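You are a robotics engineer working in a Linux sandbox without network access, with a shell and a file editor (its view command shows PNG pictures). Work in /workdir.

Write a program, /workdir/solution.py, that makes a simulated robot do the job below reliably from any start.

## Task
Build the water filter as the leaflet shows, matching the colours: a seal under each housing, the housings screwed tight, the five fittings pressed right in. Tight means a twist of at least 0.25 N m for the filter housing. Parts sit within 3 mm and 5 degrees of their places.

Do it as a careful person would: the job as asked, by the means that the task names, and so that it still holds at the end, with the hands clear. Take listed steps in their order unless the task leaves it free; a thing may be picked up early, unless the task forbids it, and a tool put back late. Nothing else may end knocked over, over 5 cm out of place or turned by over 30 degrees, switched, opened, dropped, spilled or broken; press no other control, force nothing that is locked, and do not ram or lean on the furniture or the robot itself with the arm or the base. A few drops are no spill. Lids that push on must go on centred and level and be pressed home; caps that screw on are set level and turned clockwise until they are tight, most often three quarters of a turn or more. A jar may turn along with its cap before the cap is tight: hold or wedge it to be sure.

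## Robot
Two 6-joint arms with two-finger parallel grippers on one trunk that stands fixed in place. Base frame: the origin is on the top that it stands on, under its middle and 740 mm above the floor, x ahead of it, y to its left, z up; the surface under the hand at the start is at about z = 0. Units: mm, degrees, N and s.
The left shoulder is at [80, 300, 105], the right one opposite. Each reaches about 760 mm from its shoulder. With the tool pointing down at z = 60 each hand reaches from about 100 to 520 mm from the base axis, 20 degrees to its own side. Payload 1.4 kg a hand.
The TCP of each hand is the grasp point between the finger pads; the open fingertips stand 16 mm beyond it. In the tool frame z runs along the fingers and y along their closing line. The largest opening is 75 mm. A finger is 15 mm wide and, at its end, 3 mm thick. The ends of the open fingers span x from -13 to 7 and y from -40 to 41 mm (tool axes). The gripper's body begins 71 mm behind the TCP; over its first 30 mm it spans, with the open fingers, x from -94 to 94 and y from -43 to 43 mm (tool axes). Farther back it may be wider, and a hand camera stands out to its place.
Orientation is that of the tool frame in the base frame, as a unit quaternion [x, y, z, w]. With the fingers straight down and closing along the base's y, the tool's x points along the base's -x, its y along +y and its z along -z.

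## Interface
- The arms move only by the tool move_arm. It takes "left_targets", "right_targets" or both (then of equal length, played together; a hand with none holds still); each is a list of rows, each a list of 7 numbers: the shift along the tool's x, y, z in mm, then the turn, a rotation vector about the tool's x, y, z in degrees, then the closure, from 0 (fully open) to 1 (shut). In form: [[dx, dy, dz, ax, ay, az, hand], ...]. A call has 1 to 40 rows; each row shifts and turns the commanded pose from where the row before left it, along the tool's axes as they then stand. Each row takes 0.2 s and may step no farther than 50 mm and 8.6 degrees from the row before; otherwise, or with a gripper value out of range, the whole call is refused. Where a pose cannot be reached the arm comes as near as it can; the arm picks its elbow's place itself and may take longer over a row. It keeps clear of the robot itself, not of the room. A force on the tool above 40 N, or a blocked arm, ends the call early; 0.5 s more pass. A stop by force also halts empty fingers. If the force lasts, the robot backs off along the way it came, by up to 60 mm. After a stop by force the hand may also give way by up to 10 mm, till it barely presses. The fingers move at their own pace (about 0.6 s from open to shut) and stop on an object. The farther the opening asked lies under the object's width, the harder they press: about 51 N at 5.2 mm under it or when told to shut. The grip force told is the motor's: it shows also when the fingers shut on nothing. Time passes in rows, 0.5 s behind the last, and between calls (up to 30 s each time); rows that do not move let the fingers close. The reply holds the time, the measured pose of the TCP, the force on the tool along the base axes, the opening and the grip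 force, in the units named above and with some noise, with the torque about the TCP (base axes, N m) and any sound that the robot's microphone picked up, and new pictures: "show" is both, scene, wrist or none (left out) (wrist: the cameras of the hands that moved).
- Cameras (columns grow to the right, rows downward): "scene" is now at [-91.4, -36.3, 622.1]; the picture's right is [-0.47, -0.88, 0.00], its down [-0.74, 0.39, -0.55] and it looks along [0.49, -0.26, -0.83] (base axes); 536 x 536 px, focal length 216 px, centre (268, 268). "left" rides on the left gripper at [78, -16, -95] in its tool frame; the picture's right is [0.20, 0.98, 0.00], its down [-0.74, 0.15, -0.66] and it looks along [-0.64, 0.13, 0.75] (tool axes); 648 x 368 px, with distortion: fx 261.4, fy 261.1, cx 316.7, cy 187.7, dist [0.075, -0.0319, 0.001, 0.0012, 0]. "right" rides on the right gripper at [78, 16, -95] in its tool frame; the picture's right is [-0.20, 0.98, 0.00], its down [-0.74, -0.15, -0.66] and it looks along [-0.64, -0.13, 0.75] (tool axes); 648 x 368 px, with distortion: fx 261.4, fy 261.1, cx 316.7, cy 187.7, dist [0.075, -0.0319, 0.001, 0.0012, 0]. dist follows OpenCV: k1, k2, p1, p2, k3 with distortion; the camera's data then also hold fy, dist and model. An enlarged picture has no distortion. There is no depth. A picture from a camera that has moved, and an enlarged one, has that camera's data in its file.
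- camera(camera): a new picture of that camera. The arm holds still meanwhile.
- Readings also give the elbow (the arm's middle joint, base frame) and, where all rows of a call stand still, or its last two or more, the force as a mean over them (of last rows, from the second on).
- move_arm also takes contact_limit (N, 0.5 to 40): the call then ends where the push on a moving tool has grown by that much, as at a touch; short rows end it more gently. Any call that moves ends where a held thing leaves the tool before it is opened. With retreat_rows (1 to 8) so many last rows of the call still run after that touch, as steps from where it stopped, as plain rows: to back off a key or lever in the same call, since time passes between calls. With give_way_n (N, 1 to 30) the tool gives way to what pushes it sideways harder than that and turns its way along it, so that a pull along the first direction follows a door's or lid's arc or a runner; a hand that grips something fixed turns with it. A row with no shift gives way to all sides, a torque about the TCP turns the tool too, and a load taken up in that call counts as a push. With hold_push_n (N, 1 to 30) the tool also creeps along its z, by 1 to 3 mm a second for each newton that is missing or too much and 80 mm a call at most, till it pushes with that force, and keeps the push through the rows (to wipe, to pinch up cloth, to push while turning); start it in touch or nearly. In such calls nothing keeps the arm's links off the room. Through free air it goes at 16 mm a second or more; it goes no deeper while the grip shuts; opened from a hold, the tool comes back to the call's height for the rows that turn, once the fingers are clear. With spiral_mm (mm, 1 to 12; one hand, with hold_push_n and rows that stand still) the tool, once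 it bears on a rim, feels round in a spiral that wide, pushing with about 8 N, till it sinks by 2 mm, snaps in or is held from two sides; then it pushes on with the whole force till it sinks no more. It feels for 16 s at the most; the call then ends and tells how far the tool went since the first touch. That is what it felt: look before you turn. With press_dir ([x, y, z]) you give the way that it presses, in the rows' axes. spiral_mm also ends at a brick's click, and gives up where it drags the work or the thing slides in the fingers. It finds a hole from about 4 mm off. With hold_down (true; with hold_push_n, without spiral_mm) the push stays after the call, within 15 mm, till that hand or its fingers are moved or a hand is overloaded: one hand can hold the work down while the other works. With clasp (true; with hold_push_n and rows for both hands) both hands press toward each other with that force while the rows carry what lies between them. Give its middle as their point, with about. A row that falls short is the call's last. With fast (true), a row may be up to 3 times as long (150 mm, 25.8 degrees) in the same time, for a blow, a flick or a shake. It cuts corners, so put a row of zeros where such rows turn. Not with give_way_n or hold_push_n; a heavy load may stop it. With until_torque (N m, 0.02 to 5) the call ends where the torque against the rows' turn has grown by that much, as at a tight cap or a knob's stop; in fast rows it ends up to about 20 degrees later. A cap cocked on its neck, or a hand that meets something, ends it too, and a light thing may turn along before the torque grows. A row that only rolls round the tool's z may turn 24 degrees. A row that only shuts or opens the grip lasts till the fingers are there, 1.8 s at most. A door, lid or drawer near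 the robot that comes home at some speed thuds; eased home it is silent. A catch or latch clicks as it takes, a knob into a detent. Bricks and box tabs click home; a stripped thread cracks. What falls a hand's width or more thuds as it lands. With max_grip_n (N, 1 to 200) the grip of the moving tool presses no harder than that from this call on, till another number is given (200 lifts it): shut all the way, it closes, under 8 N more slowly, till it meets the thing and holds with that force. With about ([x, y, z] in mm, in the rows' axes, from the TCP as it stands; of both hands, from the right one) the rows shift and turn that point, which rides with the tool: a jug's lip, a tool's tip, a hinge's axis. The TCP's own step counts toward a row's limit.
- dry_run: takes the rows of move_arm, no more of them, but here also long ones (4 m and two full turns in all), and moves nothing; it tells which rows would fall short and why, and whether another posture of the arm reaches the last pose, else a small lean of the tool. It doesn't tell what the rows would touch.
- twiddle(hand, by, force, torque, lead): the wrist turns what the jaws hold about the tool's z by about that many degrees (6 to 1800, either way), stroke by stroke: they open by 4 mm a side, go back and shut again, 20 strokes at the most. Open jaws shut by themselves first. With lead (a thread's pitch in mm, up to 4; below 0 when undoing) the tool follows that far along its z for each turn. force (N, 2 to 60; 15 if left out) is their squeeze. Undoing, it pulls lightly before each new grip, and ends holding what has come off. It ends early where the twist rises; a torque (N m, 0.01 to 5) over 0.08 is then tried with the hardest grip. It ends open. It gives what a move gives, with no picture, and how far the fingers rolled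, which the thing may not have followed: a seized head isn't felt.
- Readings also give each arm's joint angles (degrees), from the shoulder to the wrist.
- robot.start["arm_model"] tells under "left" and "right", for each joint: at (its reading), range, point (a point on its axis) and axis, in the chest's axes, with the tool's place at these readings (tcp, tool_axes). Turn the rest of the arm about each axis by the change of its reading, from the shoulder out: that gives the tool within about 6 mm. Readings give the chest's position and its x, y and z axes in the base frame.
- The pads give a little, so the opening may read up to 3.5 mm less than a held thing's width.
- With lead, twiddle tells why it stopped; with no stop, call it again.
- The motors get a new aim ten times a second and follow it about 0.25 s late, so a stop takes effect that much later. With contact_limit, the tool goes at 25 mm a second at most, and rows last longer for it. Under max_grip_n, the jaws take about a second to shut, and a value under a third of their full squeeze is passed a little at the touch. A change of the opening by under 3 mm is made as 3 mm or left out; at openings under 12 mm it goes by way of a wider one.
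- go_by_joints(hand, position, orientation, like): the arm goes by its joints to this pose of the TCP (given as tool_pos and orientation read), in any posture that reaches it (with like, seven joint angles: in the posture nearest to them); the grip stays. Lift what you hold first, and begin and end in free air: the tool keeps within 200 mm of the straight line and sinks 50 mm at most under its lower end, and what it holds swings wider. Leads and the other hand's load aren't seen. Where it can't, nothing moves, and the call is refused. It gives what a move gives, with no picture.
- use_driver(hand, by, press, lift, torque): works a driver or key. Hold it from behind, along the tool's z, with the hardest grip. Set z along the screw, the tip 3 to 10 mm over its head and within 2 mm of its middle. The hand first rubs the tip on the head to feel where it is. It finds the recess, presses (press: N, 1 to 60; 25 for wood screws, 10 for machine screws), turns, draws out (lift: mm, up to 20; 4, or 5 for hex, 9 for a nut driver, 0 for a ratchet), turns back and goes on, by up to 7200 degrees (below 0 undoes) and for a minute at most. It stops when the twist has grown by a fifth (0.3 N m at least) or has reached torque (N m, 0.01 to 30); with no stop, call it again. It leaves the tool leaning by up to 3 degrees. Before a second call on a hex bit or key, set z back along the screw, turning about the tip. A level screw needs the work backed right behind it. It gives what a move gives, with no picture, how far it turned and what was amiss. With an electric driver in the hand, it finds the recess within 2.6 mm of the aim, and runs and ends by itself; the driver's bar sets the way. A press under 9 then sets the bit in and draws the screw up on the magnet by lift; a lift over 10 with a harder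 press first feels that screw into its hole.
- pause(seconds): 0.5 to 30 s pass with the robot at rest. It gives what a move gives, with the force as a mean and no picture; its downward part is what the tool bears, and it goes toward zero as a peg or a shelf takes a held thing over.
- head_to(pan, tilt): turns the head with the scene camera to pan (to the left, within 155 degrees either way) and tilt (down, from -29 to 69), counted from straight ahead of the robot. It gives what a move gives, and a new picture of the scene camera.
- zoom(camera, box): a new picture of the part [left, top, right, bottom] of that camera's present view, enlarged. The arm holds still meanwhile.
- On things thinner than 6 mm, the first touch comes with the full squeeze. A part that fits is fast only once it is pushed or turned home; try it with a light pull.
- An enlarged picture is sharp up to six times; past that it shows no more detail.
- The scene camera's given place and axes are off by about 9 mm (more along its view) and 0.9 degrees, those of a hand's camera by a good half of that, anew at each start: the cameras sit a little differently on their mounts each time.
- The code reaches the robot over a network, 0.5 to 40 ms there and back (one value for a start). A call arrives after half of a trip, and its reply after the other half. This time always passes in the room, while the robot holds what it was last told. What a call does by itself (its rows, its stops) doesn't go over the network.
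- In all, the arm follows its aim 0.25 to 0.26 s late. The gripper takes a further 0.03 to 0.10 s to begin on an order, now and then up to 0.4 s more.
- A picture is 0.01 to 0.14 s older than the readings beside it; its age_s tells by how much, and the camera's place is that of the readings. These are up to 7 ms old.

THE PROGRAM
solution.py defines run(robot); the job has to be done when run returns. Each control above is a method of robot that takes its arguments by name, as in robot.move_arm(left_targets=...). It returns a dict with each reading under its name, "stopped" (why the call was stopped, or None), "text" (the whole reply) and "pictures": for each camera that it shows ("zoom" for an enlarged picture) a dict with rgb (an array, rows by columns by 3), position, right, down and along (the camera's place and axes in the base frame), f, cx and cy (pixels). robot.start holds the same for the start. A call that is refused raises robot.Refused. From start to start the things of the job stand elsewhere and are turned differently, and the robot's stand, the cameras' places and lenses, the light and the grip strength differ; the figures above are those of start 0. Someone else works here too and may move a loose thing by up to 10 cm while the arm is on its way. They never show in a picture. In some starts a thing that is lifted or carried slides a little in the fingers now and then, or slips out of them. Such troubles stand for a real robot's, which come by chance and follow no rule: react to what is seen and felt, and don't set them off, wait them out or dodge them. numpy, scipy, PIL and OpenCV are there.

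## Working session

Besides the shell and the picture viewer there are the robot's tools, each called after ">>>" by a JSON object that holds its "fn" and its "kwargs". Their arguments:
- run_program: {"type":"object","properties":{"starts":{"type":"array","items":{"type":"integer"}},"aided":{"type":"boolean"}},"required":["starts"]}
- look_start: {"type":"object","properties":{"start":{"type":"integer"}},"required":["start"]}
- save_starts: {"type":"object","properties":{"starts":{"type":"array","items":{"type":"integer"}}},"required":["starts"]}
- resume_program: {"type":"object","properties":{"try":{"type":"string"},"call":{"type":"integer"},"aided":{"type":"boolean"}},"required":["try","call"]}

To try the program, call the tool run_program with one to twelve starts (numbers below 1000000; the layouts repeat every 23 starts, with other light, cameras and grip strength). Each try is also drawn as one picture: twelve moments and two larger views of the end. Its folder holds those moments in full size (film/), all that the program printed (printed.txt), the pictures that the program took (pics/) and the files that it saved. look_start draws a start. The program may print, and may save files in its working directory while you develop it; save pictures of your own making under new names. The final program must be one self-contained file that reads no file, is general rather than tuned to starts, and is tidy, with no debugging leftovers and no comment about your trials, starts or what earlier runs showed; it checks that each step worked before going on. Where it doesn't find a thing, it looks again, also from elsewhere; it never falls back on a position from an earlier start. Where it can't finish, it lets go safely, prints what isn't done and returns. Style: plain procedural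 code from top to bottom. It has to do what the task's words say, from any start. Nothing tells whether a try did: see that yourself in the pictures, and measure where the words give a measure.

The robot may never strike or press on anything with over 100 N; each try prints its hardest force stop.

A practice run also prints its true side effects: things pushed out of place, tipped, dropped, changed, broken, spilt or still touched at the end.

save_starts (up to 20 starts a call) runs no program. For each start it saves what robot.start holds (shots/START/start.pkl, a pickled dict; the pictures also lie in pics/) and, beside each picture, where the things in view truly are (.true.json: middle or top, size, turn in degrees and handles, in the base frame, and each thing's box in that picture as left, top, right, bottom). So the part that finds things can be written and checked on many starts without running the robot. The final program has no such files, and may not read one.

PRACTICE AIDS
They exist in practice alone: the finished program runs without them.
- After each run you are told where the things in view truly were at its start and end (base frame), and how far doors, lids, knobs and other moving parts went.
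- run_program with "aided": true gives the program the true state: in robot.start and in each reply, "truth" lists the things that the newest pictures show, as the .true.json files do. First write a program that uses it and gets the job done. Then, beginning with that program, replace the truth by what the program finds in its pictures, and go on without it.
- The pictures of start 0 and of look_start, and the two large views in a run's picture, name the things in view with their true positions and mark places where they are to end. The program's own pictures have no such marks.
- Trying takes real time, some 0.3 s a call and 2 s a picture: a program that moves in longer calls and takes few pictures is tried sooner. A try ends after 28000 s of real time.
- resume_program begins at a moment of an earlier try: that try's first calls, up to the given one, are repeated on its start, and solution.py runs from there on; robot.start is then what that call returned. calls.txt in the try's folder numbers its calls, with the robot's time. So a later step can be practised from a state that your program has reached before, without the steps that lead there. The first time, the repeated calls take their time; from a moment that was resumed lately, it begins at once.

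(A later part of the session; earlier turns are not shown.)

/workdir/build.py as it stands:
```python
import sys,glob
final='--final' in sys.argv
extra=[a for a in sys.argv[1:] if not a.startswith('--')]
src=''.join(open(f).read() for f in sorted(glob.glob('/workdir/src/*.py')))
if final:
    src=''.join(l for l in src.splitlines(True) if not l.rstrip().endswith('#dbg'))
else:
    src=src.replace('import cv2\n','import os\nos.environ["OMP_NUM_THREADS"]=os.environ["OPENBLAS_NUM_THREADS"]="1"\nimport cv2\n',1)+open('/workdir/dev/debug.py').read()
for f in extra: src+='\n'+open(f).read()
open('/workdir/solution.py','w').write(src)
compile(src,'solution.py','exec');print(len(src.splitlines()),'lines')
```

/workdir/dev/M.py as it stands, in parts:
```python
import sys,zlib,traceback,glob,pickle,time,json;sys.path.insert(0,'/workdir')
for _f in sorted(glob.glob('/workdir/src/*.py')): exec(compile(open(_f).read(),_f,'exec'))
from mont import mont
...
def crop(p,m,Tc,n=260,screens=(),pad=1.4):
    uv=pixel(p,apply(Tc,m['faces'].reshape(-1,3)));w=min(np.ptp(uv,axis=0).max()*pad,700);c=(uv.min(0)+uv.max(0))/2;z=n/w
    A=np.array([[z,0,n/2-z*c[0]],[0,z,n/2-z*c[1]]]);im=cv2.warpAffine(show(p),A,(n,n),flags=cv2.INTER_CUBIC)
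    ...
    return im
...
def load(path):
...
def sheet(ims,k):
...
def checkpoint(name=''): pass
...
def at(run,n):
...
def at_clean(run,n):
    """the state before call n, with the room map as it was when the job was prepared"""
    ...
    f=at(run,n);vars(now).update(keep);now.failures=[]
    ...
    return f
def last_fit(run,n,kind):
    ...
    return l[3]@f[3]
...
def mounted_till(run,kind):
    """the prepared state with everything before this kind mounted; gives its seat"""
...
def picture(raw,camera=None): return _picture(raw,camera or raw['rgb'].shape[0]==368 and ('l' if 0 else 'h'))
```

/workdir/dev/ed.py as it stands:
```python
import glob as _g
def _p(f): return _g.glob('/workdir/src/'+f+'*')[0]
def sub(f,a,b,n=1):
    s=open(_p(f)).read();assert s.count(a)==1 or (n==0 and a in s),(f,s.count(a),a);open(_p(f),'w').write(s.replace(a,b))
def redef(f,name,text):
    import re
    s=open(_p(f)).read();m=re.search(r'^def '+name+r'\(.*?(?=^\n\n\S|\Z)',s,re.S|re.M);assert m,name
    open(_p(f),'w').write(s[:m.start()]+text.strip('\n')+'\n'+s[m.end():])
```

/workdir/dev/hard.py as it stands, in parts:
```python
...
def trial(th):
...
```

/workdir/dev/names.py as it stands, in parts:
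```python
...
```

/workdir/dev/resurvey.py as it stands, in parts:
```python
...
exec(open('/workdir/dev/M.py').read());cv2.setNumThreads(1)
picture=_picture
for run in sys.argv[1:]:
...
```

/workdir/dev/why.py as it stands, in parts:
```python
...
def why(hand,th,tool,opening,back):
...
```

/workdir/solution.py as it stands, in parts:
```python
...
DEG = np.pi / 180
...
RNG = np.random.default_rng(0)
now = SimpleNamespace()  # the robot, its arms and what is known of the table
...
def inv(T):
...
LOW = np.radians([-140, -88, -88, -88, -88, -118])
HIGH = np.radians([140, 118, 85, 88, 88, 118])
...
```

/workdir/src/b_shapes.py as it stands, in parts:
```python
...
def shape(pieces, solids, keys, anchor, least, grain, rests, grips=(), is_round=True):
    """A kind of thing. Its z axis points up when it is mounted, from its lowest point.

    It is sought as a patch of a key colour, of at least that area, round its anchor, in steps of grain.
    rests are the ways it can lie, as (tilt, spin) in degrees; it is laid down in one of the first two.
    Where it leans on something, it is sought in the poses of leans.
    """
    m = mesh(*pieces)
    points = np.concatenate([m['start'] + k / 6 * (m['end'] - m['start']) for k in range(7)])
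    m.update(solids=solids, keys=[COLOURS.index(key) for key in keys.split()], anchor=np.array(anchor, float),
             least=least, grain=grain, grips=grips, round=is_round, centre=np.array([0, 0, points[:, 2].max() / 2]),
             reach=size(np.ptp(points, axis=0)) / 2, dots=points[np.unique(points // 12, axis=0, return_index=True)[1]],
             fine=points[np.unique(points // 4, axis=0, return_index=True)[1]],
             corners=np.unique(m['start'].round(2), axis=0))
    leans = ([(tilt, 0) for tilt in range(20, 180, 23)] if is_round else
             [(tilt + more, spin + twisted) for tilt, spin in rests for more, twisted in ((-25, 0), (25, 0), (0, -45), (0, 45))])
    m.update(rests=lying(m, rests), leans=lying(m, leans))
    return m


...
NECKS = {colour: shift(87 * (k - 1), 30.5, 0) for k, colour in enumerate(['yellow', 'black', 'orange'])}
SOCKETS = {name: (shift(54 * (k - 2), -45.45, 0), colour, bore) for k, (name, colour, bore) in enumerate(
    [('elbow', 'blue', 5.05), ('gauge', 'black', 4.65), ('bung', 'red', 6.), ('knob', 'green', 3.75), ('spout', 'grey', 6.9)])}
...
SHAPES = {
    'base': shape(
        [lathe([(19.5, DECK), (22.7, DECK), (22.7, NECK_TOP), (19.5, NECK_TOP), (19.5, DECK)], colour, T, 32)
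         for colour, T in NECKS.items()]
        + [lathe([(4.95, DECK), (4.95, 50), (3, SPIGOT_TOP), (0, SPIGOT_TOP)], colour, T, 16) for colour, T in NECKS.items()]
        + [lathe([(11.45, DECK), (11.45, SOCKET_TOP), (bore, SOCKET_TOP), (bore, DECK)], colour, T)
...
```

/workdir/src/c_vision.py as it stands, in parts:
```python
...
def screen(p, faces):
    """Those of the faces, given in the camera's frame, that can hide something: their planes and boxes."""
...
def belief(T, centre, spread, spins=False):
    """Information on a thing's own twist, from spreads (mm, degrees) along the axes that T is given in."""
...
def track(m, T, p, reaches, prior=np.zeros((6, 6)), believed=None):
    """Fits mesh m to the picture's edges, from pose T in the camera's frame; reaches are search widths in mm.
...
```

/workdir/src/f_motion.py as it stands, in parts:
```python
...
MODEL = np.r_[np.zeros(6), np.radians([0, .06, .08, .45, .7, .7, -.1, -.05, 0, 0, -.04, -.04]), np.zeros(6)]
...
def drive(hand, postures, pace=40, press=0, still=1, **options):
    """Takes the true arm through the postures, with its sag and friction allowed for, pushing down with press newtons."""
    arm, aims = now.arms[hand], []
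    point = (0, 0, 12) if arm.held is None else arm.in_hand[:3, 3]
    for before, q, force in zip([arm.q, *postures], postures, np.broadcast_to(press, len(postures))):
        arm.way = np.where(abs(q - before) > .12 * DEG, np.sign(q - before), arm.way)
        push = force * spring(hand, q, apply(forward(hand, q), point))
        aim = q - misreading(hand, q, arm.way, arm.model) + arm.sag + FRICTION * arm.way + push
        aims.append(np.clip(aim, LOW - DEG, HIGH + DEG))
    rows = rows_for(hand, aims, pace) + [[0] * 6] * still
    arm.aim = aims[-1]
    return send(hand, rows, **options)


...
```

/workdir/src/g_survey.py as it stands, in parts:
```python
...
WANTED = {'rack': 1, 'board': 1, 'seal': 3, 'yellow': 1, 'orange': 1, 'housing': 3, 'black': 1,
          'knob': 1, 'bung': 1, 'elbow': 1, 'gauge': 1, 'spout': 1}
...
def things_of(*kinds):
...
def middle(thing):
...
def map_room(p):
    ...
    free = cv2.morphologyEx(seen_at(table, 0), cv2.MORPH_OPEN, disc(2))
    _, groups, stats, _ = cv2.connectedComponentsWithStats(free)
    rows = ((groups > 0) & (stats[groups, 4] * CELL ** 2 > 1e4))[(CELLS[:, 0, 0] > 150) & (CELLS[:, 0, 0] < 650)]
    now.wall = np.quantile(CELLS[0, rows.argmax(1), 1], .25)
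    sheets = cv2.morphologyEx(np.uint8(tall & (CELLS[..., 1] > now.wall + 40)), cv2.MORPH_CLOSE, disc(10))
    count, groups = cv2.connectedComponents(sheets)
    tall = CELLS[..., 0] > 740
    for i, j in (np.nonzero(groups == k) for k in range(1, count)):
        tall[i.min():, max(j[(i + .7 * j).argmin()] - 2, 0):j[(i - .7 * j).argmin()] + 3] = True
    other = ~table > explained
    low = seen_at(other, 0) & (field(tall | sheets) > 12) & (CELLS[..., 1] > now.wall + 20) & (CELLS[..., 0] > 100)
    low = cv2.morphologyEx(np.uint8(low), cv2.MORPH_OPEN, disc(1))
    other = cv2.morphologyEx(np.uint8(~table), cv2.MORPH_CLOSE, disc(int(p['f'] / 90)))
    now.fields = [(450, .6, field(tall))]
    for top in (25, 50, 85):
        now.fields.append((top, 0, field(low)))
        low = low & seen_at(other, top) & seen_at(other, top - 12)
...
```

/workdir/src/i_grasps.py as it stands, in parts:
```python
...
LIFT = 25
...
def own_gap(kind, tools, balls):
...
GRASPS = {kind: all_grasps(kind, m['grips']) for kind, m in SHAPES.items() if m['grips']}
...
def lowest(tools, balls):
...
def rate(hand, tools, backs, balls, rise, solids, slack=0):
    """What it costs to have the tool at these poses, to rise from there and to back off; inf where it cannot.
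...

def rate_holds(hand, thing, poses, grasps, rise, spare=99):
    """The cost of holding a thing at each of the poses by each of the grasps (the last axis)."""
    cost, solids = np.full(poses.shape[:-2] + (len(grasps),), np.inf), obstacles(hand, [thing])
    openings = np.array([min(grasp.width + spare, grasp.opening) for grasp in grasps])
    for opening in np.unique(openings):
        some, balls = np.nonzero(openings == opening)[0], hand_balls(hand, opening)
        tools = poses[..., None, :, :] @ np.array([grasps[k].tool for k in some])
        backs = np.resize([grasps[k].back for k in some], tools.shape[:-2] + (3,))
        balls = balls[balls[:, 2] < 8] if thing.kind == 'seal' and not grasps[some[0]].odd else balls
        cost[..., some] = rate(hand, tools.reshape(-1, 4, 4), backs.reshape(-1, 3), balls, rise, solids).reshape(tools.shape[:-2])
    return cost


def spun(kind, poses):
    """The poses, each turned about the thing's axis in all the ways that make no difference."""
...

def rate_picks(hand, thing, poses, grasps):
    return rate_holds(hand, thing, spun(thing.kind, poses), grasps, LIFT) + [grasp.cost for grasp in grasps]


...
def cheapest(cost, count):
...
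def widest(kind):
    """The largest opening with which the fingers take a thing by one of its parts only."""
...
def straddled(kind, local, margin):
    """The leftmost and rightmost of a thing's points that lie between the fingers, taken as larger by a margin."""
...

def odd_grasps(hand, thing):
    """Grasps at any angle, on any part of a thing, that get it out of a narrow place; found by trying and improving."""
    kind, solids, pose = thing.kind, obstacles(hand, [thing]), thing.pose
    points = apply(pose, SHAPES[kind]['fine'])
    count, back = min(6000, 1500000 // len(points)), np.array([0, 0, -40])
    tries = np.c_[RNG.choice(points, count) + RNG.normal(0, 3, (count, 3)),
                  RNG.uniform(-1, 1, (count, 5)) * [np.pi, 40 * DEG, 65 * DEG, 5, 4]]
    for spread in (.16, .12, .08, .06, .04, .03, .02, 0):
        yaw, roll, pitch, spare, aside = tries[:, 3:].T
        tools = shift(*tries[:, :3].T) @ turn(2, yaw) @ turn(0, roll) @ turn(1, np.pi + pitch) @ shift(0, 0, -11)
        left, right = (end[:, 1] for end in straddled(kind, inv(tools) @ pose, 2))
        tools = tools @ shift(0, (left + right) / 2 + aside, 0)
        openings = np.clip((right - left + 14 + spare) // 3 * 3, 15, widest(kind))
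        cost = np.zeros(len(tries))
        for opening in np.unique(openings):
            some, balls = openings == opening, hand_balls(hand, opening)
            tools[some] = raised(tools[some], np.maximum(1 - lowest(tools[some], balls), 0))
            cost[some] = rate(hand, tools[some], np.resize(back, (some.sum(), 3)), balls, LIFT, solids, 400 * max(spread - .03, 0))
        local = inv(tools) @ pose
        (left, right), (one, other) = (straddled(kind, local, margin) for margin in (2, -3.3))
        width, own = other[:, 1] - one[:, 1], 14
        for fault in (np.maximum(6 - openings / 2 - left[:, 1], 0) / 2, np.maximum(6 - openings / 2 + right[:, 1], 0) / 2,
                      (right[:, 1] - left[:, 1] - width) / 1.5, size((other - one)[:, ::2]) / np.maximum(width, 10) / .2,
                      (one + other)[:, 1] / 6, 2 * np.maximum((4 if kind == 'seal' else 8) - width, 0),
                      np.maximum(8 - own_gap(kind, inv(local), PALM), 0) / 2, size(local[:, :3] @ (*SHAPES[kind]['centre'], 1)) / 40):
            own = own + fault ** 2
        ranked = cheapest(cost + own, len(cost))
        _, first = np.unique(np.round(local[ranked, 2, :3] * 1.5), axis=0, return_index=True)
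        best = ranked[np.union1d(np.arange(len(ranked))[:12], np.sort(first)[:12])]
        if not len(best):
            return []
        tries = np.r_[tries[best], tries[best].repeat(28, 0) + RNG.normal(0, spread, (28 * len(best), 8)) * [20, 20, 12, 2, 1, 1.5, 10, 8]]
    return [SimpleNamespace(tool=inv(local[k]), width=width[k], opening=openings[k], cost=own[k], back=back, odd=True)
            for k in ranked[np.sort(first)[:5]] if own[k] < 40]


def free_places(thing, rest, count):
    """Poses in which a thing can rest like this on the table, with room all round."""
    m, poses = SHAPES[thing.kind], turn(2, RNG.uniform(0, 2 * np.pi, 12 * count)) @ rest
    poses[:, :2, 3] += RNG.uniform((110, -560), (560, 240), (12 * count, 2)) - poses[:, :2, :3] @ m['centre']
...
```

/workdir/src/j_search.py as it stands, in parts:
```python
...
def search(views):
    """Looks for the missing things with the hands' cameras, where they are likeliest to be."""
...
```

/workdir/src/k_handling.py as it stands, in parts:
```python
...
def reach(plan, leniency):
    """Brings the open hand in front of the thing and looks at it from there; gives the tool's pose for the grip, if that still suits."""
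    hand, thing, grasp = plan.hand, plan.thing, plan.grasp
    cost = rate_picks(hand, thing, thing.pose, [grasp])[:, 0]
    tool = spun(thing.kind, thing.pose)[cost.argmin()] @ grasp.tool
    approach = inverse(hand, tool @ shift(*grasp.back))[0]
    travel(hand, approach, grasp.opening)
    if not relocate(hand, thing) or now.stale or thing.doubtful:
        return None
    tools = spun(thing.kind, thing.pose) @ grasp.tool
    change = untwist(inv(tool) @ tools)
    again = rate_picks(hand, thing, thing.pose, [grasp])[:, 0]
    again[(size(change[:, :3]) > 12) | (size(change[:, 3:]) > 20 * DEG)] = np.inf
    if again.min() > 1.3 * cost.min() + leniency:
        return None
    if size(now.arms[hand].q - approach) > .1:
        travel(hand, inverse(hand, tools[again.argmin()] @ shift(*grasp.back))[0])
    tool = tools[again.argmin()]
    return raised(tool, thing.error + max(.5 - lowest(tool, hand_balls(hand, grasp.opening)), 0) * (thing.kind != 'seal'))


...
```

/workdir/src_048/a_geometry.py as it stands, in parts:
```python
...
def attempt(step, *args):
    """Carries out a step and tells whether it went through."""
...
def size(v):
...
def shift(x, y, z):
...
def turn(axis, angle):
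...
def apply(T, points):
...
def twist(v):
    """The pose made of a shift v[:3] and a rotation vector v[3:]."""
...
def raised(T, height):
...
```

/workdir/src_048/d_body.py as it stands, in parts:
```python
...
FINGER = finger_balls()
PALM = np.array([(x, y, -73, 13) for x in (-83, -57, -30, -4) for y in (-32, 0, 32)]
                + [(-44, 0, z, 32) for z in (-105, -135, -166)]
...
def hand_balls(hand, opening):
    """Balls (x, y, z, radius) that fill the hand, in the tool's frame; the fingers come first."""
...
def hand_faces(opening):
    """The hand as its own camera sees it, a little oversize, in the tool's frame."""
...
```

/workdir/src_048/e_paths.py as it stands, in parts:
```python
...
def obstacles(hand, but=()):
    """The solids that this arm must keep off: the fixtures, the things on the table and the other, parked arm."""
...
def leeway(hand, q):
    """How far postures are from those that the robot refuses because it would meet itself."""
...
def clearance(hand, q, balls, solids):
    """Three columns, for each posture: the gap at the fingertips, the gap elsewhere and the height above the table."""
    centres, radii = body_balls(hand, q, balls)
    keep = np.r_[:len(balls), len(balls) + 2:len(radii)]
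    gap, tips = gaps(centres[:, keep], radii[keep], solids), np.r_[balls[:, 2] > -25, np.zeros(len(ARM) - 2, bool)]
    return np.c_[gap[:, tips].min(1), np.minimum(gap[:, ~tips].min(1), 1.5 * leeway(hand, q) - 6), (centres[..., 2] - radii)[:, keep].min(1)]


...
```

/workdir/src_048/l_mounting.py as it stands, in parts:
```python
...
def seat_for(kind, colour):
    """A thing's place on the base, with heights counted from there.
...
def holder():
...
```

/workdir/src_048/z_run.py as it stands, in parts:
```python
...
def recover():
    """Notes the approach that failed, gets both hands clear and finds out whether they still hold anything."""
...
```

```bash
cd /workdir; ls runs/*/probe.pkl; sed -n 1,14p dev/x_fit.py | cut -c1-220; cat > /tmp/s6.py <<'E'
exec(open('/workdir/dev/M.py').read());import re
at('048_start47',700)
for a in now.arms.values(): a.model=MODEL
out=pickle.load(open(sorted(glob.glob('/workdir/runs/*/probe.pkl'))[-1],'rb'))
print(len(out),[o[2][:260] for o in out[:3]])
rows=[]
for hand,qs,r,cl in out:
    m=re.search(r'[Rr]ows? (\d+)',r);L=leeway(hand,qs[1:])
    bad=m and 'short' in r and 'none' not in r[:80]
    if bad: rows.append((1,L[int(m[1])-1],cl,qs[-1,0]))
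    else: rows.append((0,L.min(),cl,qs[-1,0]))
rows=np.array(rows)
for cl in (0,.6,1): 
    x=rows[rows[:,2]==cl];print(cl,'first refused at leeway',np.quantile(x[x[:,0]==1,1],[.05,.25,.5,.75,.9,.97]),'least passed',np.quantile(x[x[:,0]==0,1],[0,.02,.05,.1,.25]))
E
python /tmp/s6.py
```

```text
runs/031_start22/probe.pkl
runs/032_start22/probe.pkl
runs/035_start22/probe.pkl
runs/037_start22/probe.pkl
def plan_job():
    now.seats = [seat_for(kind, SOCKETS[kind][1]) for kind in ('bung', 'gauge', 'elbow', 'spout', 'knob')]
    for c in NECKS: now.things.append(SimpleNamespace(kind='housing',pose=now.base@NECKS[c]@shift(0,0,35),seat=True,trouble={}))
def build():
    while now.seats:
        seat=now.seats[0]
        def one():
            if not seat.thing:
                persist(mount, seat, 4)
                checkpoint('mounted ' + seat.kind)
            if not seat.snapped: persist(press, seat, 2)
            if not SHAPES[seat.kind]['round']: persist(align, seat, 2)
        if not attempt(one):
            print('Not done:',seat.kind)
650 ["right hand would fall short: row 37, 38, 39, 40 (row 37: the arm would meet the robot's body; short by 7.0 mm and 1.0 degrees; no clear posture reaches the last pose from here; it does with the tool turned by [5.0, 0.0, 14.0] degrees about the base axes)", "right hand would fall short: row 8, 9, 10, 11, 12, 13, 14, 15, 16, 17, 18, 19, 20, 21, 22, 23, 24, 25, 26, 27, 28, 29, 30, 31, 32, 33, 34, 35, 36, 37, 38, 39, 40 (row 8: the arm would meet the robot's body; short by 37.0 mm and 16.0 degrees; another posture of", 'every row is in reach']
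0 first refused at leeway [-20.63  -7.07  -4.56  -1.59   2.86  11.32] least passed [-12.83  -8.56  -4.67  -1.83   4.4 ]
0.6 first refused at leeway [-16.4   -6.4   -3.17  -0.82   4.51  27.59] least passed [-16.77  -7.6   -4.97  -2.33   3.57]
1 first refused at leeway [-28.91  -7.17  -3.92  -0.54   5.13  21.26] least passed [-12.53  -8.77  -3.43  -0.24   3.64]
```

```bash
cd /workdir; cat > /tmp/e2.py <<'E'
exec(open('/workdir/dev/ed.py').read())
redef('i','odd_grasps','''
def odd_grasps(hand, thing):
    """Grasps at any angle, on any part of a thing, that get it out of a narrow place; found by trying and improving."""
    kind, solids, pose = thing.kind, obstacles(hand, [thing]), thing.pose
    points = apply(pose, SHAPES[kind]['fine'])
    count, back = min(5000, 1200000 // len(points)), np.array([0, 0, -40])
    yaw, roll, pitch = RNG.uniform(-1, 1, (3, count)) * np.radians([[180], [40], [65]])
    tools = (shift(*(RNG.choice(points, count) + RNG.normal(0, 3, (count, 3))).T)
             @ turn(2, yaw) @ turn(0, roll) @ turn(1, np.pi + pitch) @ shift(0, 0, -11))
    usual = (spun(kind, pose)[:, None] @ [grasp.tool for grasp in GRASPS[kind]]).reshape(-1, 4, 4)
    tools = np.r_[tools, RNG.permutation(usual[usual[:, 2, 2] < -.4])[:count // 2]]
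    play = RNG.uniform(-1, 1, (len(tools), 2)) * [4, 3]  # of the opening and of the hand's place across the thing
    for spread in (.16, .13, .1, .08, .06, .05, .04, .03, .02, .015, 0):
        left, right = (end[:, 1] for end in straddled(kind, inv(tools) @ pose, 2))
        tools = tools @ shift(0, (left + right) / 2 + play[:, 1], 0)
        openings = np.clip((right - left + 14 + play[:, 0]) // 3 * 3, 15, widest(kind))
        cost = np.zeros(len(tools))
        for opening in np.unique(openings):
            some, balls = openings == opening, np.r_[hand_balls(hand, opening), BETWEEN]
            tools[some] = raised(tools[some], np.maximum(1 - lowest(tools[some], balls), 0))
            cost[some] = rate(hand, tools[some], np.resize(back, (some.sum(), 3)), balls, LIFT, solids, 400 * max(spread - .015, 0))
        local = inv(tools) @ pose
        (left, right), (one, other) = (straddled(kind, local, margin) for margin in (2, -3.3))
        width, own = other[:, 1] - one[:, 1], 10
        for fault in (np.maximum(6 - openings / 2 - left[:, 1], 0) / 1.5, np.maximum(6 - openings / 2 + right[:, 1], 0) / 1.5,
                      (right[:, 1] - left[:, 1] - width) / .5, size((other - one)[:, ::2]) / np.maximum(width, 10) / .2,
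                      (one + other)[:, 1] / 6, 2 * np.maximum((4 if kind == 'seal' else 8) - width, 0),
                      np.maximum(8 - own_gap(kind, inv(local), PALM), 0) / 2, size(local[:, :3] @ (*SHAPES[kind]['centre'], 1)) / 40):
            own = own + fault ** 2
        ranked = cheapest(cost + own, len(cost))
        _, first = np.unique(np.round(local[ranked, :3, :3] * 1.2).reshape(-1, 9), axis=0, return_index=True)
        best = ranked[np.union1d(np.arange(len(ranked))[:8], np.sort(first)[:20])].repeat(24)
        if not len(best):
            return []
        jog = RNG.normal(0, spread, (len(best), 8)) * [20, 0, 15, 1, 1.5, 2, 10, 8] * (np.arange(len(best)) % 24 > 0)[:, None]
        tools, play = tools[best] @ twist(jog[:, :6]), play[best] + jog[:, 6:]
    return [SimpleNamespace(tool=inv(local[k]), width=width[k], opening=openings[k], cost=own[k], back=back, odd=True)
            for k in ranked[np.sort(first)[:5]] if own[k] < 70]
''')
sub('d','''PALM = np.array(''','''BETWEEN = FINGER[(FINGER[:, 2] < -15) & (FINGER[:, 0] < -20)][::2] * [1, 0, 1, 1]  # where the fingers must not catch anything else
PALM = np.array(''')
sub('e','1.5 * leeway(hand, q) - 6','1.5 * leeway(hand, q) - 2')
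sub('g','max(j[(i + .7 * j).argmin()] - 2, 0):j[(i - .7 * j).argmin()] + 3]','max(j[(i + .7 * j).argmin()] - 1, 0):j[(i - .7 * j).argmin()] + 2]')
E
python /tmp/e2.py; sed -i "s#glob.glob('/workdir/src/\*.py')#glob.glob('/workdir/'+__import__('os').environ.get('SRC','src')+'/*.py')#" dev/M.py
cat > /tmp/s4.py <<'E'
exec(open('/workdir/dev/why.py').read())
for run,n in (('048_start47',700),('048_start56',640)):
    at_clean(run,n);th=things_of('gauge')[0];th.pose=last_fit(run,n+12 if '47' in run else n+25,'gauge');th.pose=raised(th.pose,-apply(th.pose,SHAPES['gauge']['fine'])[:,2].min());print(run,middle(th),now.wall)
    for hand in ('right','right','right','left'):
      t0=time.time();gs=odd_grasps(hand,th);print(hand,'%.0fs'%(time.time()-t0))
      for g in gs[:1]:
        print('  odd own %.1f'%g.cost,'all %.1f'%rate_picks(hand,th,th.pose,[g]).min(),'w %.0f'%g.width,g.opening,inv(g.tool)[:3,2],inv(g.tool)[:3,3]);why(hand,th,th.pose@g.tool,g.opening,g.back)
E
python /tmp/s4.py; sed -i 's/^picture=_picture/picture=_picture if "SRC" not in __import__("os").environ else lambda r,c=0:_picture(r)/' dev/resurvey.py; SRC=src_048 python dev/resurvey.py 048_start47 048_start53 045_start40 | cut -c1-150
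```

```text
048_start47 [ 144.65 -363.84   18.53] -452.0
right 3s
  odd own 10.4 all 47.5 w 33 45.0 [-0.22 -0.04 -0.98] [10.25  1.54 34.79]
    z [ 0.06 -0.22 -0.97] x [-0.45  0.87 -0.22] q [-35. -39.  59.  59.  -8.  27.] room [13. 11. 13.] leeway [1. 1. 7.] clear [19. -1.] worst 0 [ 146. -439.  107.] low 18.1
right 3s
  odd own 18.8 all 46.6 w 32 45.0 [-0.26 -0.06 -0.96] [15.86  3.32 41.04]
    z [ 0.07 -0.26 -0.96] x [-0.45  0.85 -0.26] q [-33. -41.  58.  61. -11.  28.] room [12. 11. 12.] leeway [ 2.  2. 10.] clear [17.  0.] worst 1 [ 183. -348.  138.] low 25.3
right 3s
  odd own 15.2 all 37.7 w 33 42.0 [-0.21 -0.03 -0.98] [ 9.84 -0.65 42.57]
    z [ 0.07 -0.2  -0.98] x [-0.45  0.87 -0.21] q [-35. -39.  58.  61.  -7.  27.] room [13. 11. 13.] leeway [2. 2. 8.] clear [18.  1.] worst 1 [ 182. -350.  139.] low 25.9
left 3s
  odd own 27.9 all 74.4 w 35 42.0 [ 0.5  -0.5  -0.71] [-15.83  12.43  33.87]
    z [-0.16 -0.7  -0.7 ] x [-0.79 -0.33  0.51] q [ -74.   59.  -34.   22.  -20. -115.] room [3. 4. 3.] leeway [ 1. 11.  1.] clear [18. -1.] worst 2 [ 193. -330.  105.] low 4.4
048_start56 [ 540.47 -608.92   18.52] -644.0
right 3s
  odd own 14.4 all 23.9 w 32 45.0 [-0.38 -0.58 -0.72] [-6.52 16.94 34.06]
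    z [ 0.61 -0.33 -0.72] x [-0.75 -0.53 -0.39] q [-31.  35.   1.  10.   2. -58.] room [60. 60. 60.] leeway [170. 167. 169.] clear [1. 8.] worst 0 [ 524. -582.   26.] low 3.7
right 3s
  odd own 16.1 all 25.7 w 32 45.0 [-0.41 -0.59 -0.69] [-4.56 18.61 33.99]
    z [ 0.64 -0.34 -0.69] x [-0.73 -0.53 -0.42] q [-31.  34.   5.   5.   2. -57.] room [61. 61. 61.] leeway [170. 166. 169.] clear [1. 8.] worst 0 [ 525. -582.   26.] low 4.2
right 3s
  odd own 16.7 all 25.2 w 32 42.0 [-0.4  -0.58 -0.71] [-5.38 17.26 34.68]
    z [ 0.62 -0.33 -0.71] x [-0.74 -0.53 -0.41] q [-31.  35.   3.   8.   2. -57.] room [61. 61. 61.] leeway [170. 167. 169.] clear [1. 9.] worst 0 [ 525. -583.   27.] low 5.1
left 0s
048_start47 (np.float64(-452.0), 16) -> -444.0 ['gauge'] {} [13523, 1869, 1254, 771]
048_start53 (np.float64(-444.0), 16) -> -436.0 [] {} [11291, 2581, 2035, 1562]
045_start40 (np.float64(-660.0), 15) -> -648.0 ['orange', 'housing', 'gauge'] {} [16475, 3480, 2188, 1229]
```

```bash
cd /workdir; cat > /tmp/e3.py <<'E'
exec(open('/workdir/dev/ed.py').read())
sub('b',"fine=points[np.unique(points // 4, axis=0, return_index=True)[1]],","fine=points[np.unique(points // (1.7 if points.max() < 50 else 4), axis=0, return_index=True)[1]],")
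sub('i','min(5000, 1200000 // len(points))','min(5000, 2400000 // len(points))')
E
python /tmp/e3.py; echo "print({k:len(m['fine']) for k,m in SHAPES.items()})" >> /tmp/s4.py; /usr/bin/time -v python /tmp/s4.py 2>&1 | grep -v '^\s[A-LN-Z]\|Minor\|Major'
```

```text
bash: line 466: /usr/bin/time: No such file or directory
```

```bash
cd /workdir; python /tmp/s4.py 2>&1 | cut -c1-200
```

```text
048_start47 [ 144.65 -363.84   18.53] -452.0
right 3s
  odd own 11.1 all 47.7 w 33 45.0 [-0.23 -0.04 -0.97] [12.09  0.85 36.28]
    z [ 0.07 -0.23 -0.97] x [-0.46  0.86 -0.23] q [-35. -39.  59.  60.  -9.  27.] room [13. 11. 13.] leeway [1. 2. 9.] clear [18. -1.] worst 2 [ 147. -439.  135.] low 20.0
right 3s
  odd own 11.2 all 52.3 w 33 45.0 [-0.25 -0.07 -0.96] [11.54  2.38 22.93]
    z [ 0.05 -0.27 -0.96] x [-0.46  0.85 -0.26] q [-32. -39.  62.  56. -11.  29.] room [13. 11. 13.] leeway [1. 1. 5.] clear [23. -1.] worst 1 [ 185. -349.  118.] low 6.3
right 3s
  odd own 11.1 all 49.6 w 33 48.0 [-0.22 -0.06 -0.97] [ 9.79  3.96 45.65]
    z [ 0.05 -0.23 -0.97] x [-0.48  0.85 -0.22] q [-33. -40.  57.  63.  -9.  27.] room [13. 11. 13.] leeway [1. 3. 8.] clear [16. -1.] worst 1 [ 184. -346.  140.] low 28.1
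left 3s
048_start56 [ 540.47 -608.92   18.53] -644.0
right 3s
  odd own 24.1 all 36.2 w 33 48.0 [-0.3  -0.62 -0.73] [-8.57 16.63 31.87]
    z [ 0.6  -0.34 -0.72] x [-0.72 -0.62 -0.31] q [-31.  36.   2.   9.   1. -64.] room [54. 54. 54.] leeway [170. 167. 169.] clear [1. 5.] worst 0 [ 535. -642.   34.] low 1.0
right 3s
  odd own 15.6 all 32.5 w 35 48.0 [-0.36 -0.52 -0.77] [-2.27 13.89 34.1 ]
    z [ 0.58 -0.26 -0.77] x [-0.74 -0.56 -0.37] q [-31.  38.  -6.  18.   4. -60.] room [58. 58. 58.] leeway [171. 168. 170.] clear [-0.  6.] worst 0 [ 526. -579.   27.] low 4.4
right 3s
  odd own 25.0 all 42.2 w 35 45.0 [-0.39 -0.48 -0.79] [-1.43 10.94 34.98]
    z [ 0.58 -0.22 -0.79] x [-0.74 -0.54 -0.4 ] q [-32.  39.  -8.  22.   7. -59.] room [59. 59. 59.] leeway [171. 168. 171.] clear [-0.  6.] worst 0 [ 526. -578.   29.] low 5.4
left 1s
{'base': 1778, 'rack': 156, 'board': 90, 'seal': 808, 'yellow': 488, 'black': 488, 'orange': 488, 'housing': 952, 'elbow': 717, 'gauge': 904, 'bung': 500, 'knob': 548, 'spout': 536}
```

```bash
cd /workdir; cat > /tmp/s7.py <<'E'
exec(open('/workdir/dev/M.py').read());cv2.setNumThreads(1)
ims=[]
for d in sorted(glob.glob('/workdir/runs/04[58]_*')):
    log,notes=pickle.load(open(d+'/log.pkl','rb'));now.tints={}
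    looks=[n for n in notes if n[0]=='look'];files=sorted(glob.glob(d+'/pics/*_right.png')+glob.glob(d+'/pics/*_left.png'),key=lambda f:int(f.split('/')[-1].split('_')[0]))[-len(looks):]
    prev=None;out=[]
    for n,fn in zip(looks,files):
        if n[6]=='bung' and prev!='bung':
            p=picture(dict(n[8],rgb=cv2.imread(fn)[...,::-1].copy()));p['screens'].append(screen(p,apply(inv(n[4]),hand_faces(n[5]))));m=SHAPES['bung'];r=[]
            for G in (n[7],n[7]@shift(0,0,47)@turn(0,np.pi)):
                T,s,_=track(m,inv(n[4])@G,p,[4,2.5,1.5,1],belief(G,inv(G)[:3,3],(2,1,2,1.5,1.5,2),True));r.append(s)
                if d[-2:]=='55' or len(ims)<4: ims.append(crop(p,m,T))
            out.append('%d %.2f/%.2f'%(n[2],*r))
        prev=n[6]
    print(d[-2:],out)
sheet(ims,4)
E
python /tmp/s7.py
```

```text
35 ['626 0.61/0.30', '647 0.22/0.23']
36 ['643 0.43/0.19', '664 0.74/0.58', '683 0.79/0.31', '702 0.91/0.35']
37 []
38 ['657 0.48/0.34']
39 ['642 0.55/0.32', '660 0.66/0.28', '676 0.40/0.25']
40 ['704 0.67/0.31', '720 0.40/0.38', '736 0.83/0.48']
41 ['609 0.64/0.25', '630 0.55/0.34']
42 ['591 0.49/0.25', '609 0.57/0.26']
43 ['859 0.23/0.29']
44 ['591 0.91/0.42']
45 ['588 0.50/0.36']
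46 ['577 0.63/0.36', '597 0.93/0.52']
47 ['657 0.63/0.21', '673 0.59/0.30']
48 ['675 0.65/0.30', '693 0.93/0.37']
49 ['610 0.13/0.05', '626 0.60/0.34']
50 []
51 ['686 0.76/0.36', '702 0.30/0.27']
52 ['689 0.40/0.13', '705 0.83/0.41']
53 ['630 0.63/0.27', '647 0.62/0.36']
54 ['687 0.55/0.20', '705 0.80/0.45']
55 ['688 0.34/0.37', '705 0.45/0.53']
56 ['607 0.52/0.38', '625 0.83/0.38']
57 ['632 0.52/0.17', '649 0.64/0.39']
58 ['731 0.59/0.28', '747 0.54/0.29']
```

View /tmp/a.png

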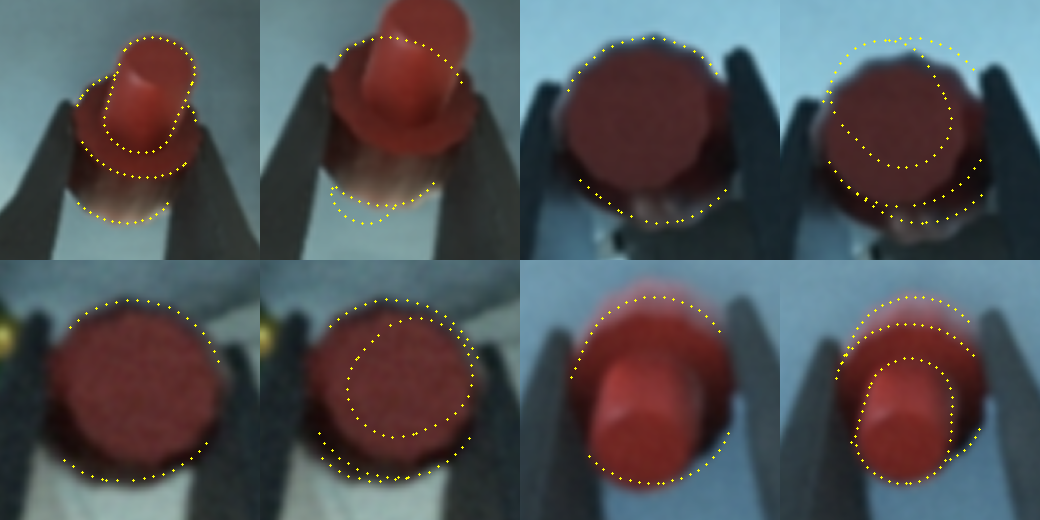

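```bash
cd /workdir; cat > /tmp/s8.py <<'E'
exec(open('/workdir/dev/M.py').read());import re
for d in sorted(glob.glob('/workdir/runs/048_*')):
    log,notes=pickle.load(open(d+'/log.pkl','rb'));T=open(d+'/trace.txt').read().split('\n')
    for i,l in enumerate(log):
        if 'out of reach' in l[2].get('text',''):
            k=[j for j,t in enumerate(T) if t.startswith('STOP %d '%(i+1))][0];where=[t for t in T[k:k+4] if t.startswith('   at')]
            m=re.search(r'[^.]*out of reach[^\n]*',l[2]['text'])
            print(d[-2:],i+1,len([*l[1].values()][0]),m[0].strip()[:150],re.findall(r'\[[^\]]*\]',T[k])[-2],where and re.findall(r"'(\w+)'",where[0])[-4:-2])
E
python /tmp/s8.py | cut -c1-260 | head -32
```

```text
Traceback (most recent call last):
  File "/tmp/s8.py", line 8, in <module>
    print(d[-2:],i+1,len([*l[1].values()][0]),m[0].strip()[:150],re.findall(r'\[[^\]]*\]',T[k])[-2],where and re.findall(r"'(\w+)'",where[0])[-4:-2])
                                                                 ~~~~~~~~~~~~~~~~~~~~~~~~~~~~~~^^^^
IndexError: list index out of range
```

```bash
cd /workdir; sed -i "s/re.findall(r'\\\\\[\[^\\\\\]\]\*\\\\\]',T\[k\])\[-2\]/(inverse(*[(h,pose_of(l[2],h)) for h in SIDE if h+'_targets' in l[1]][0])[0]\/DEG).round()/" /tmp/s8.py; python /tmp/s8.py | cut -c1-250 | head -32
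```

```text
50 225 5 9]
left hand out of reach, approached as far as the arm can: row 1 (row 1: the arm would meet the robot's body; short by 4.0 mm and 1.0 degrees) [-82.  46. -27.  68.  -3.  53.] []
53 617 4 0]
left hand out of reach, approached as far as the arm can: row 2 (row 2: the arm would meet the robot's body; short by 7.0 mm and 1.0 degrees) [-75.  49. -30.  57. -13. -89.] []
54 405 22 0]
right hand out of reach, approached as far as the arm can: row 8 (row 8: joint 4 at its end (1 is at the shoulder); short by 5.0 mm and 2.0 degrees [  67.  -15.   15.   88.   -7. -112.] []
54 407 11 0]
right hand out of reach, approached as far as the arm can: row 5 (row 5: joint 4 at its end (1 is at the shoulder); short by 5.0 mm and 1.0 degrees [  71.  -15.   14.   87.  -11. -105.] []
54 409 9 0]
right hand out of reach, approached as far as the arm can: row 8 (row 8: joint 4 at its end (1 is at the shoulder); short by 5.0 mm and 4.0 degrees [ 67. -13.  13.  88.  -4. -84.] []
54 411 3 1]
right hand out of reach, approached as far as the arm can: row 2 (row 2: joint 4 at its end (1 is at the shoulder); short by 9.0 mm and 2.0 degrees [ 68. -14.  13.  88.  -6. -84.] []
54 416 28 9]
right hand out of reach, approached as far as the arm can: row 5 (row 5: joint 4 at its end (1 is at the shoulder); short by 5.0 mm and 1.0 degrees [  67.  -15.   14.   87.  -12. -112.] []
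54 418 5 1]
right hand out of reach, approached as far as the arm can: row 3 (row 3: joint 4 at its end (1 is at the shoulder); short by 4.0 mm and 4.0 degrees [  64.  -14.   12.   88.   -7. -101.] []
54 420 9 2]
right hand out of reach, approached as far as the arm can: row 8 (row 8: joint 4 at its end (1 is at the shoulder); short by 5.0 mm and 5.0 degrees [ 59. -15.  12.  88.   6. -74.] []
54 575 29 0]
right hand out of reach, approached as far as the arm can: row 26 (row 26: joint 4 at its end (1 is at the shoulder); short by 6.0 mm and 3.0 degre [ 45. -17.  13.  87.  -2. -72.] []
54 577 7 1]
right hand out of reach, approached as far as the arm can: row 4 (row 4: joint 4 at its end (1 is at the shoulder); short by 5.0 mm and 4.0 degrees [ 38. -18.  14.  87.   5. -76.] []
54 580 2 9]
right hand out of reach, approached as far as the arm can: row 1 (row 1: joint 4 at its end (1 is at the shoulder); short by 8.0 mm and 1.0 degrees [ 34. -18.  15.  88.  13. -57.] []
54 582 3 1]
right hand out of reach, approached as far as the arm can: row 2 (row 2: joint 4 at its end (1 is at the shoulder); short by 8.0 mm and 2.0 degrees [ 34. -18.  15.  88.  13. -58.] []
```

```bash
cd /workdir; python - <<'E'
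import pickle,glob
d=pickle.load(open(sorted(glob.glob('shots/*/start.pkl'))[0],'rb'))
m=d['arm_model']['right'];print([j['range'] for j in (m['joints'] if 'joints' in m else m.values()) if isinstance(j,dict) and 'range' in j])
E
cat > /tmp/e4.py <<'E'
exec(open('/workdir/dev/ed.py').read())
sub('f','np.clip(aim, LOW - DEG, HIGH + DEG)','np.clip(aim, LOW + DEG, HIGH - DEG)')
sub('i','def rate_holds(hand, thing, poses, grasps, rise, spare=99):','def rate_holds(hand, thing, poses, grasps, rise, spare=99, slack=0):')
sub('i',"balls, rise, solids).reshape(tools.shape[:-2])","balls, rise, solids, slack).reshape(tools.shape[:-2])")
sub('i','''def rate_picks(hand, thing, poses, grasps):
    return rate_holds(hand, thing, spun(thing.kind, poses), grasps, LIFT)''','''def rate_picks(hand, thing, poses, grasps, slack=0):
    return rate_holds(hand, thing, spun(thing.kind, poses), grasps, LIFT, slack=slack)''')
sub('k',"again = rate_picks(hand, thing, thing.pose, [grasp])[:, 0]","again = rate_picks(hand, thing, thing.pose, [grasp], 3)[:, 0]")
E
python /tmp/e4.py; cat > dev/x_fit.py <<'E'


def plan_job():
    now.seats = [seat_for(kind, SOCKETS[kind][1]) for kind in ('bung', 'gauge', 'elbow', 'spout', 'knob')]
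    for c in NECKS:
        now.things.append(SimpleNamespace(kind='housing', pose=now.base @ NECKS[c] @ shift(0, 0, 35), seat=True, doubtful=False, trouble={}))
    WANTED['housing'] = 6


def build():
    while now.seats:
        setbacks, first = 0, len(now.log)
        while not attempt(complete, now.seats[0]):
            recover()
            setbacks += 1
            if setbacks > 4 or len(now.log) > first + 220:
                print('Not done', now.seats[0].kind)
                if holder():
                    return
                break
        seat = now.seats[0]
        now.seats, now.failures = now.seats[1:], []
        checkpoint('done ' + seat.kind)
E
python build.py dev/x_fit.py; python dev/names.py; cat > /tmp/s9.py <<'E'
exec(open('/workdir/dev/hard.py').read().split("if __name__")[0])
for run in ('048_start51','048_start55','048_start48','048_start54'):
    seat=mounted_till(run,'elbow');th=things_of('elbow')[0];print(run,middle(th),th.pose[:3,2]);trial(th)
E
python /tmp/s9.py
```

```text
[]
2502 lines
unused {'restore'}
048_start51 [ 343.36 -503.89    8.87] [-0.79 -0.61 -0.  ]
   plan (np.float64(27.0), 'right', 'relay', 'odd', array([ 0.98, -0.03,  0.17]), array([ 0.2 ,  0.42, 10.88]))
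      lay (np.float64(16.4), 'hung', False, array([ 405., -395.,    9.]), array([1., 0., 0.])) 9s
   plan (np.float64(10.8), 'right', '', '', array([ 0.87,  0.  , -0.5 ]), array([-26.85,   7.6 ,  25.5 ]))
048_start55 [ 196.41 -329.38    8.87] [-0.88 -0.48  0.  ]
   plan (np.float64(17.1), 'right', 'relay', '', array([ 0.98,  0.  , -0.17]), array([-30.53,   7.6 ,  15.38]))
      lay (np.float64(15.7), 'hung', False, array([155., -55.,   9.]), array([1., 0., 0.])) 5s
   plan (np.float64(11.5), 'left', '', '', array([ 0.87,  0.  , -0.5 ]), array([-26.85,   7.6 ,  28.  ]))
048_start48 [ 202.34 -613.21    8.85] [-0.05  1.    0.  ]
   plan (np.float64(27.3), 'right', '', '', array([ 0.77,  0.  , -0.64]), array([-23.75,   7.6 ,  32.43]))
048_start54 [ 517.37 -385.88    8.85] [-0.68 -0.74  0.  ]
   plan (np.float64(39.2), 'right', 'relay', 'odd', array([ 0.99, -0.12,  0.04]), array([-2.56,  1.31, 10.38]))
      lay (np.float64(27.0), 'hung', False, array([189.,  97.,   9.]), array([1., 0., 0.])) 8s
   plan (np.float64(18.4), 'left', '', '', array([-0.87,  0.  , -0.5 ]), array([26.85, -7.6 , 28.  ]))
```

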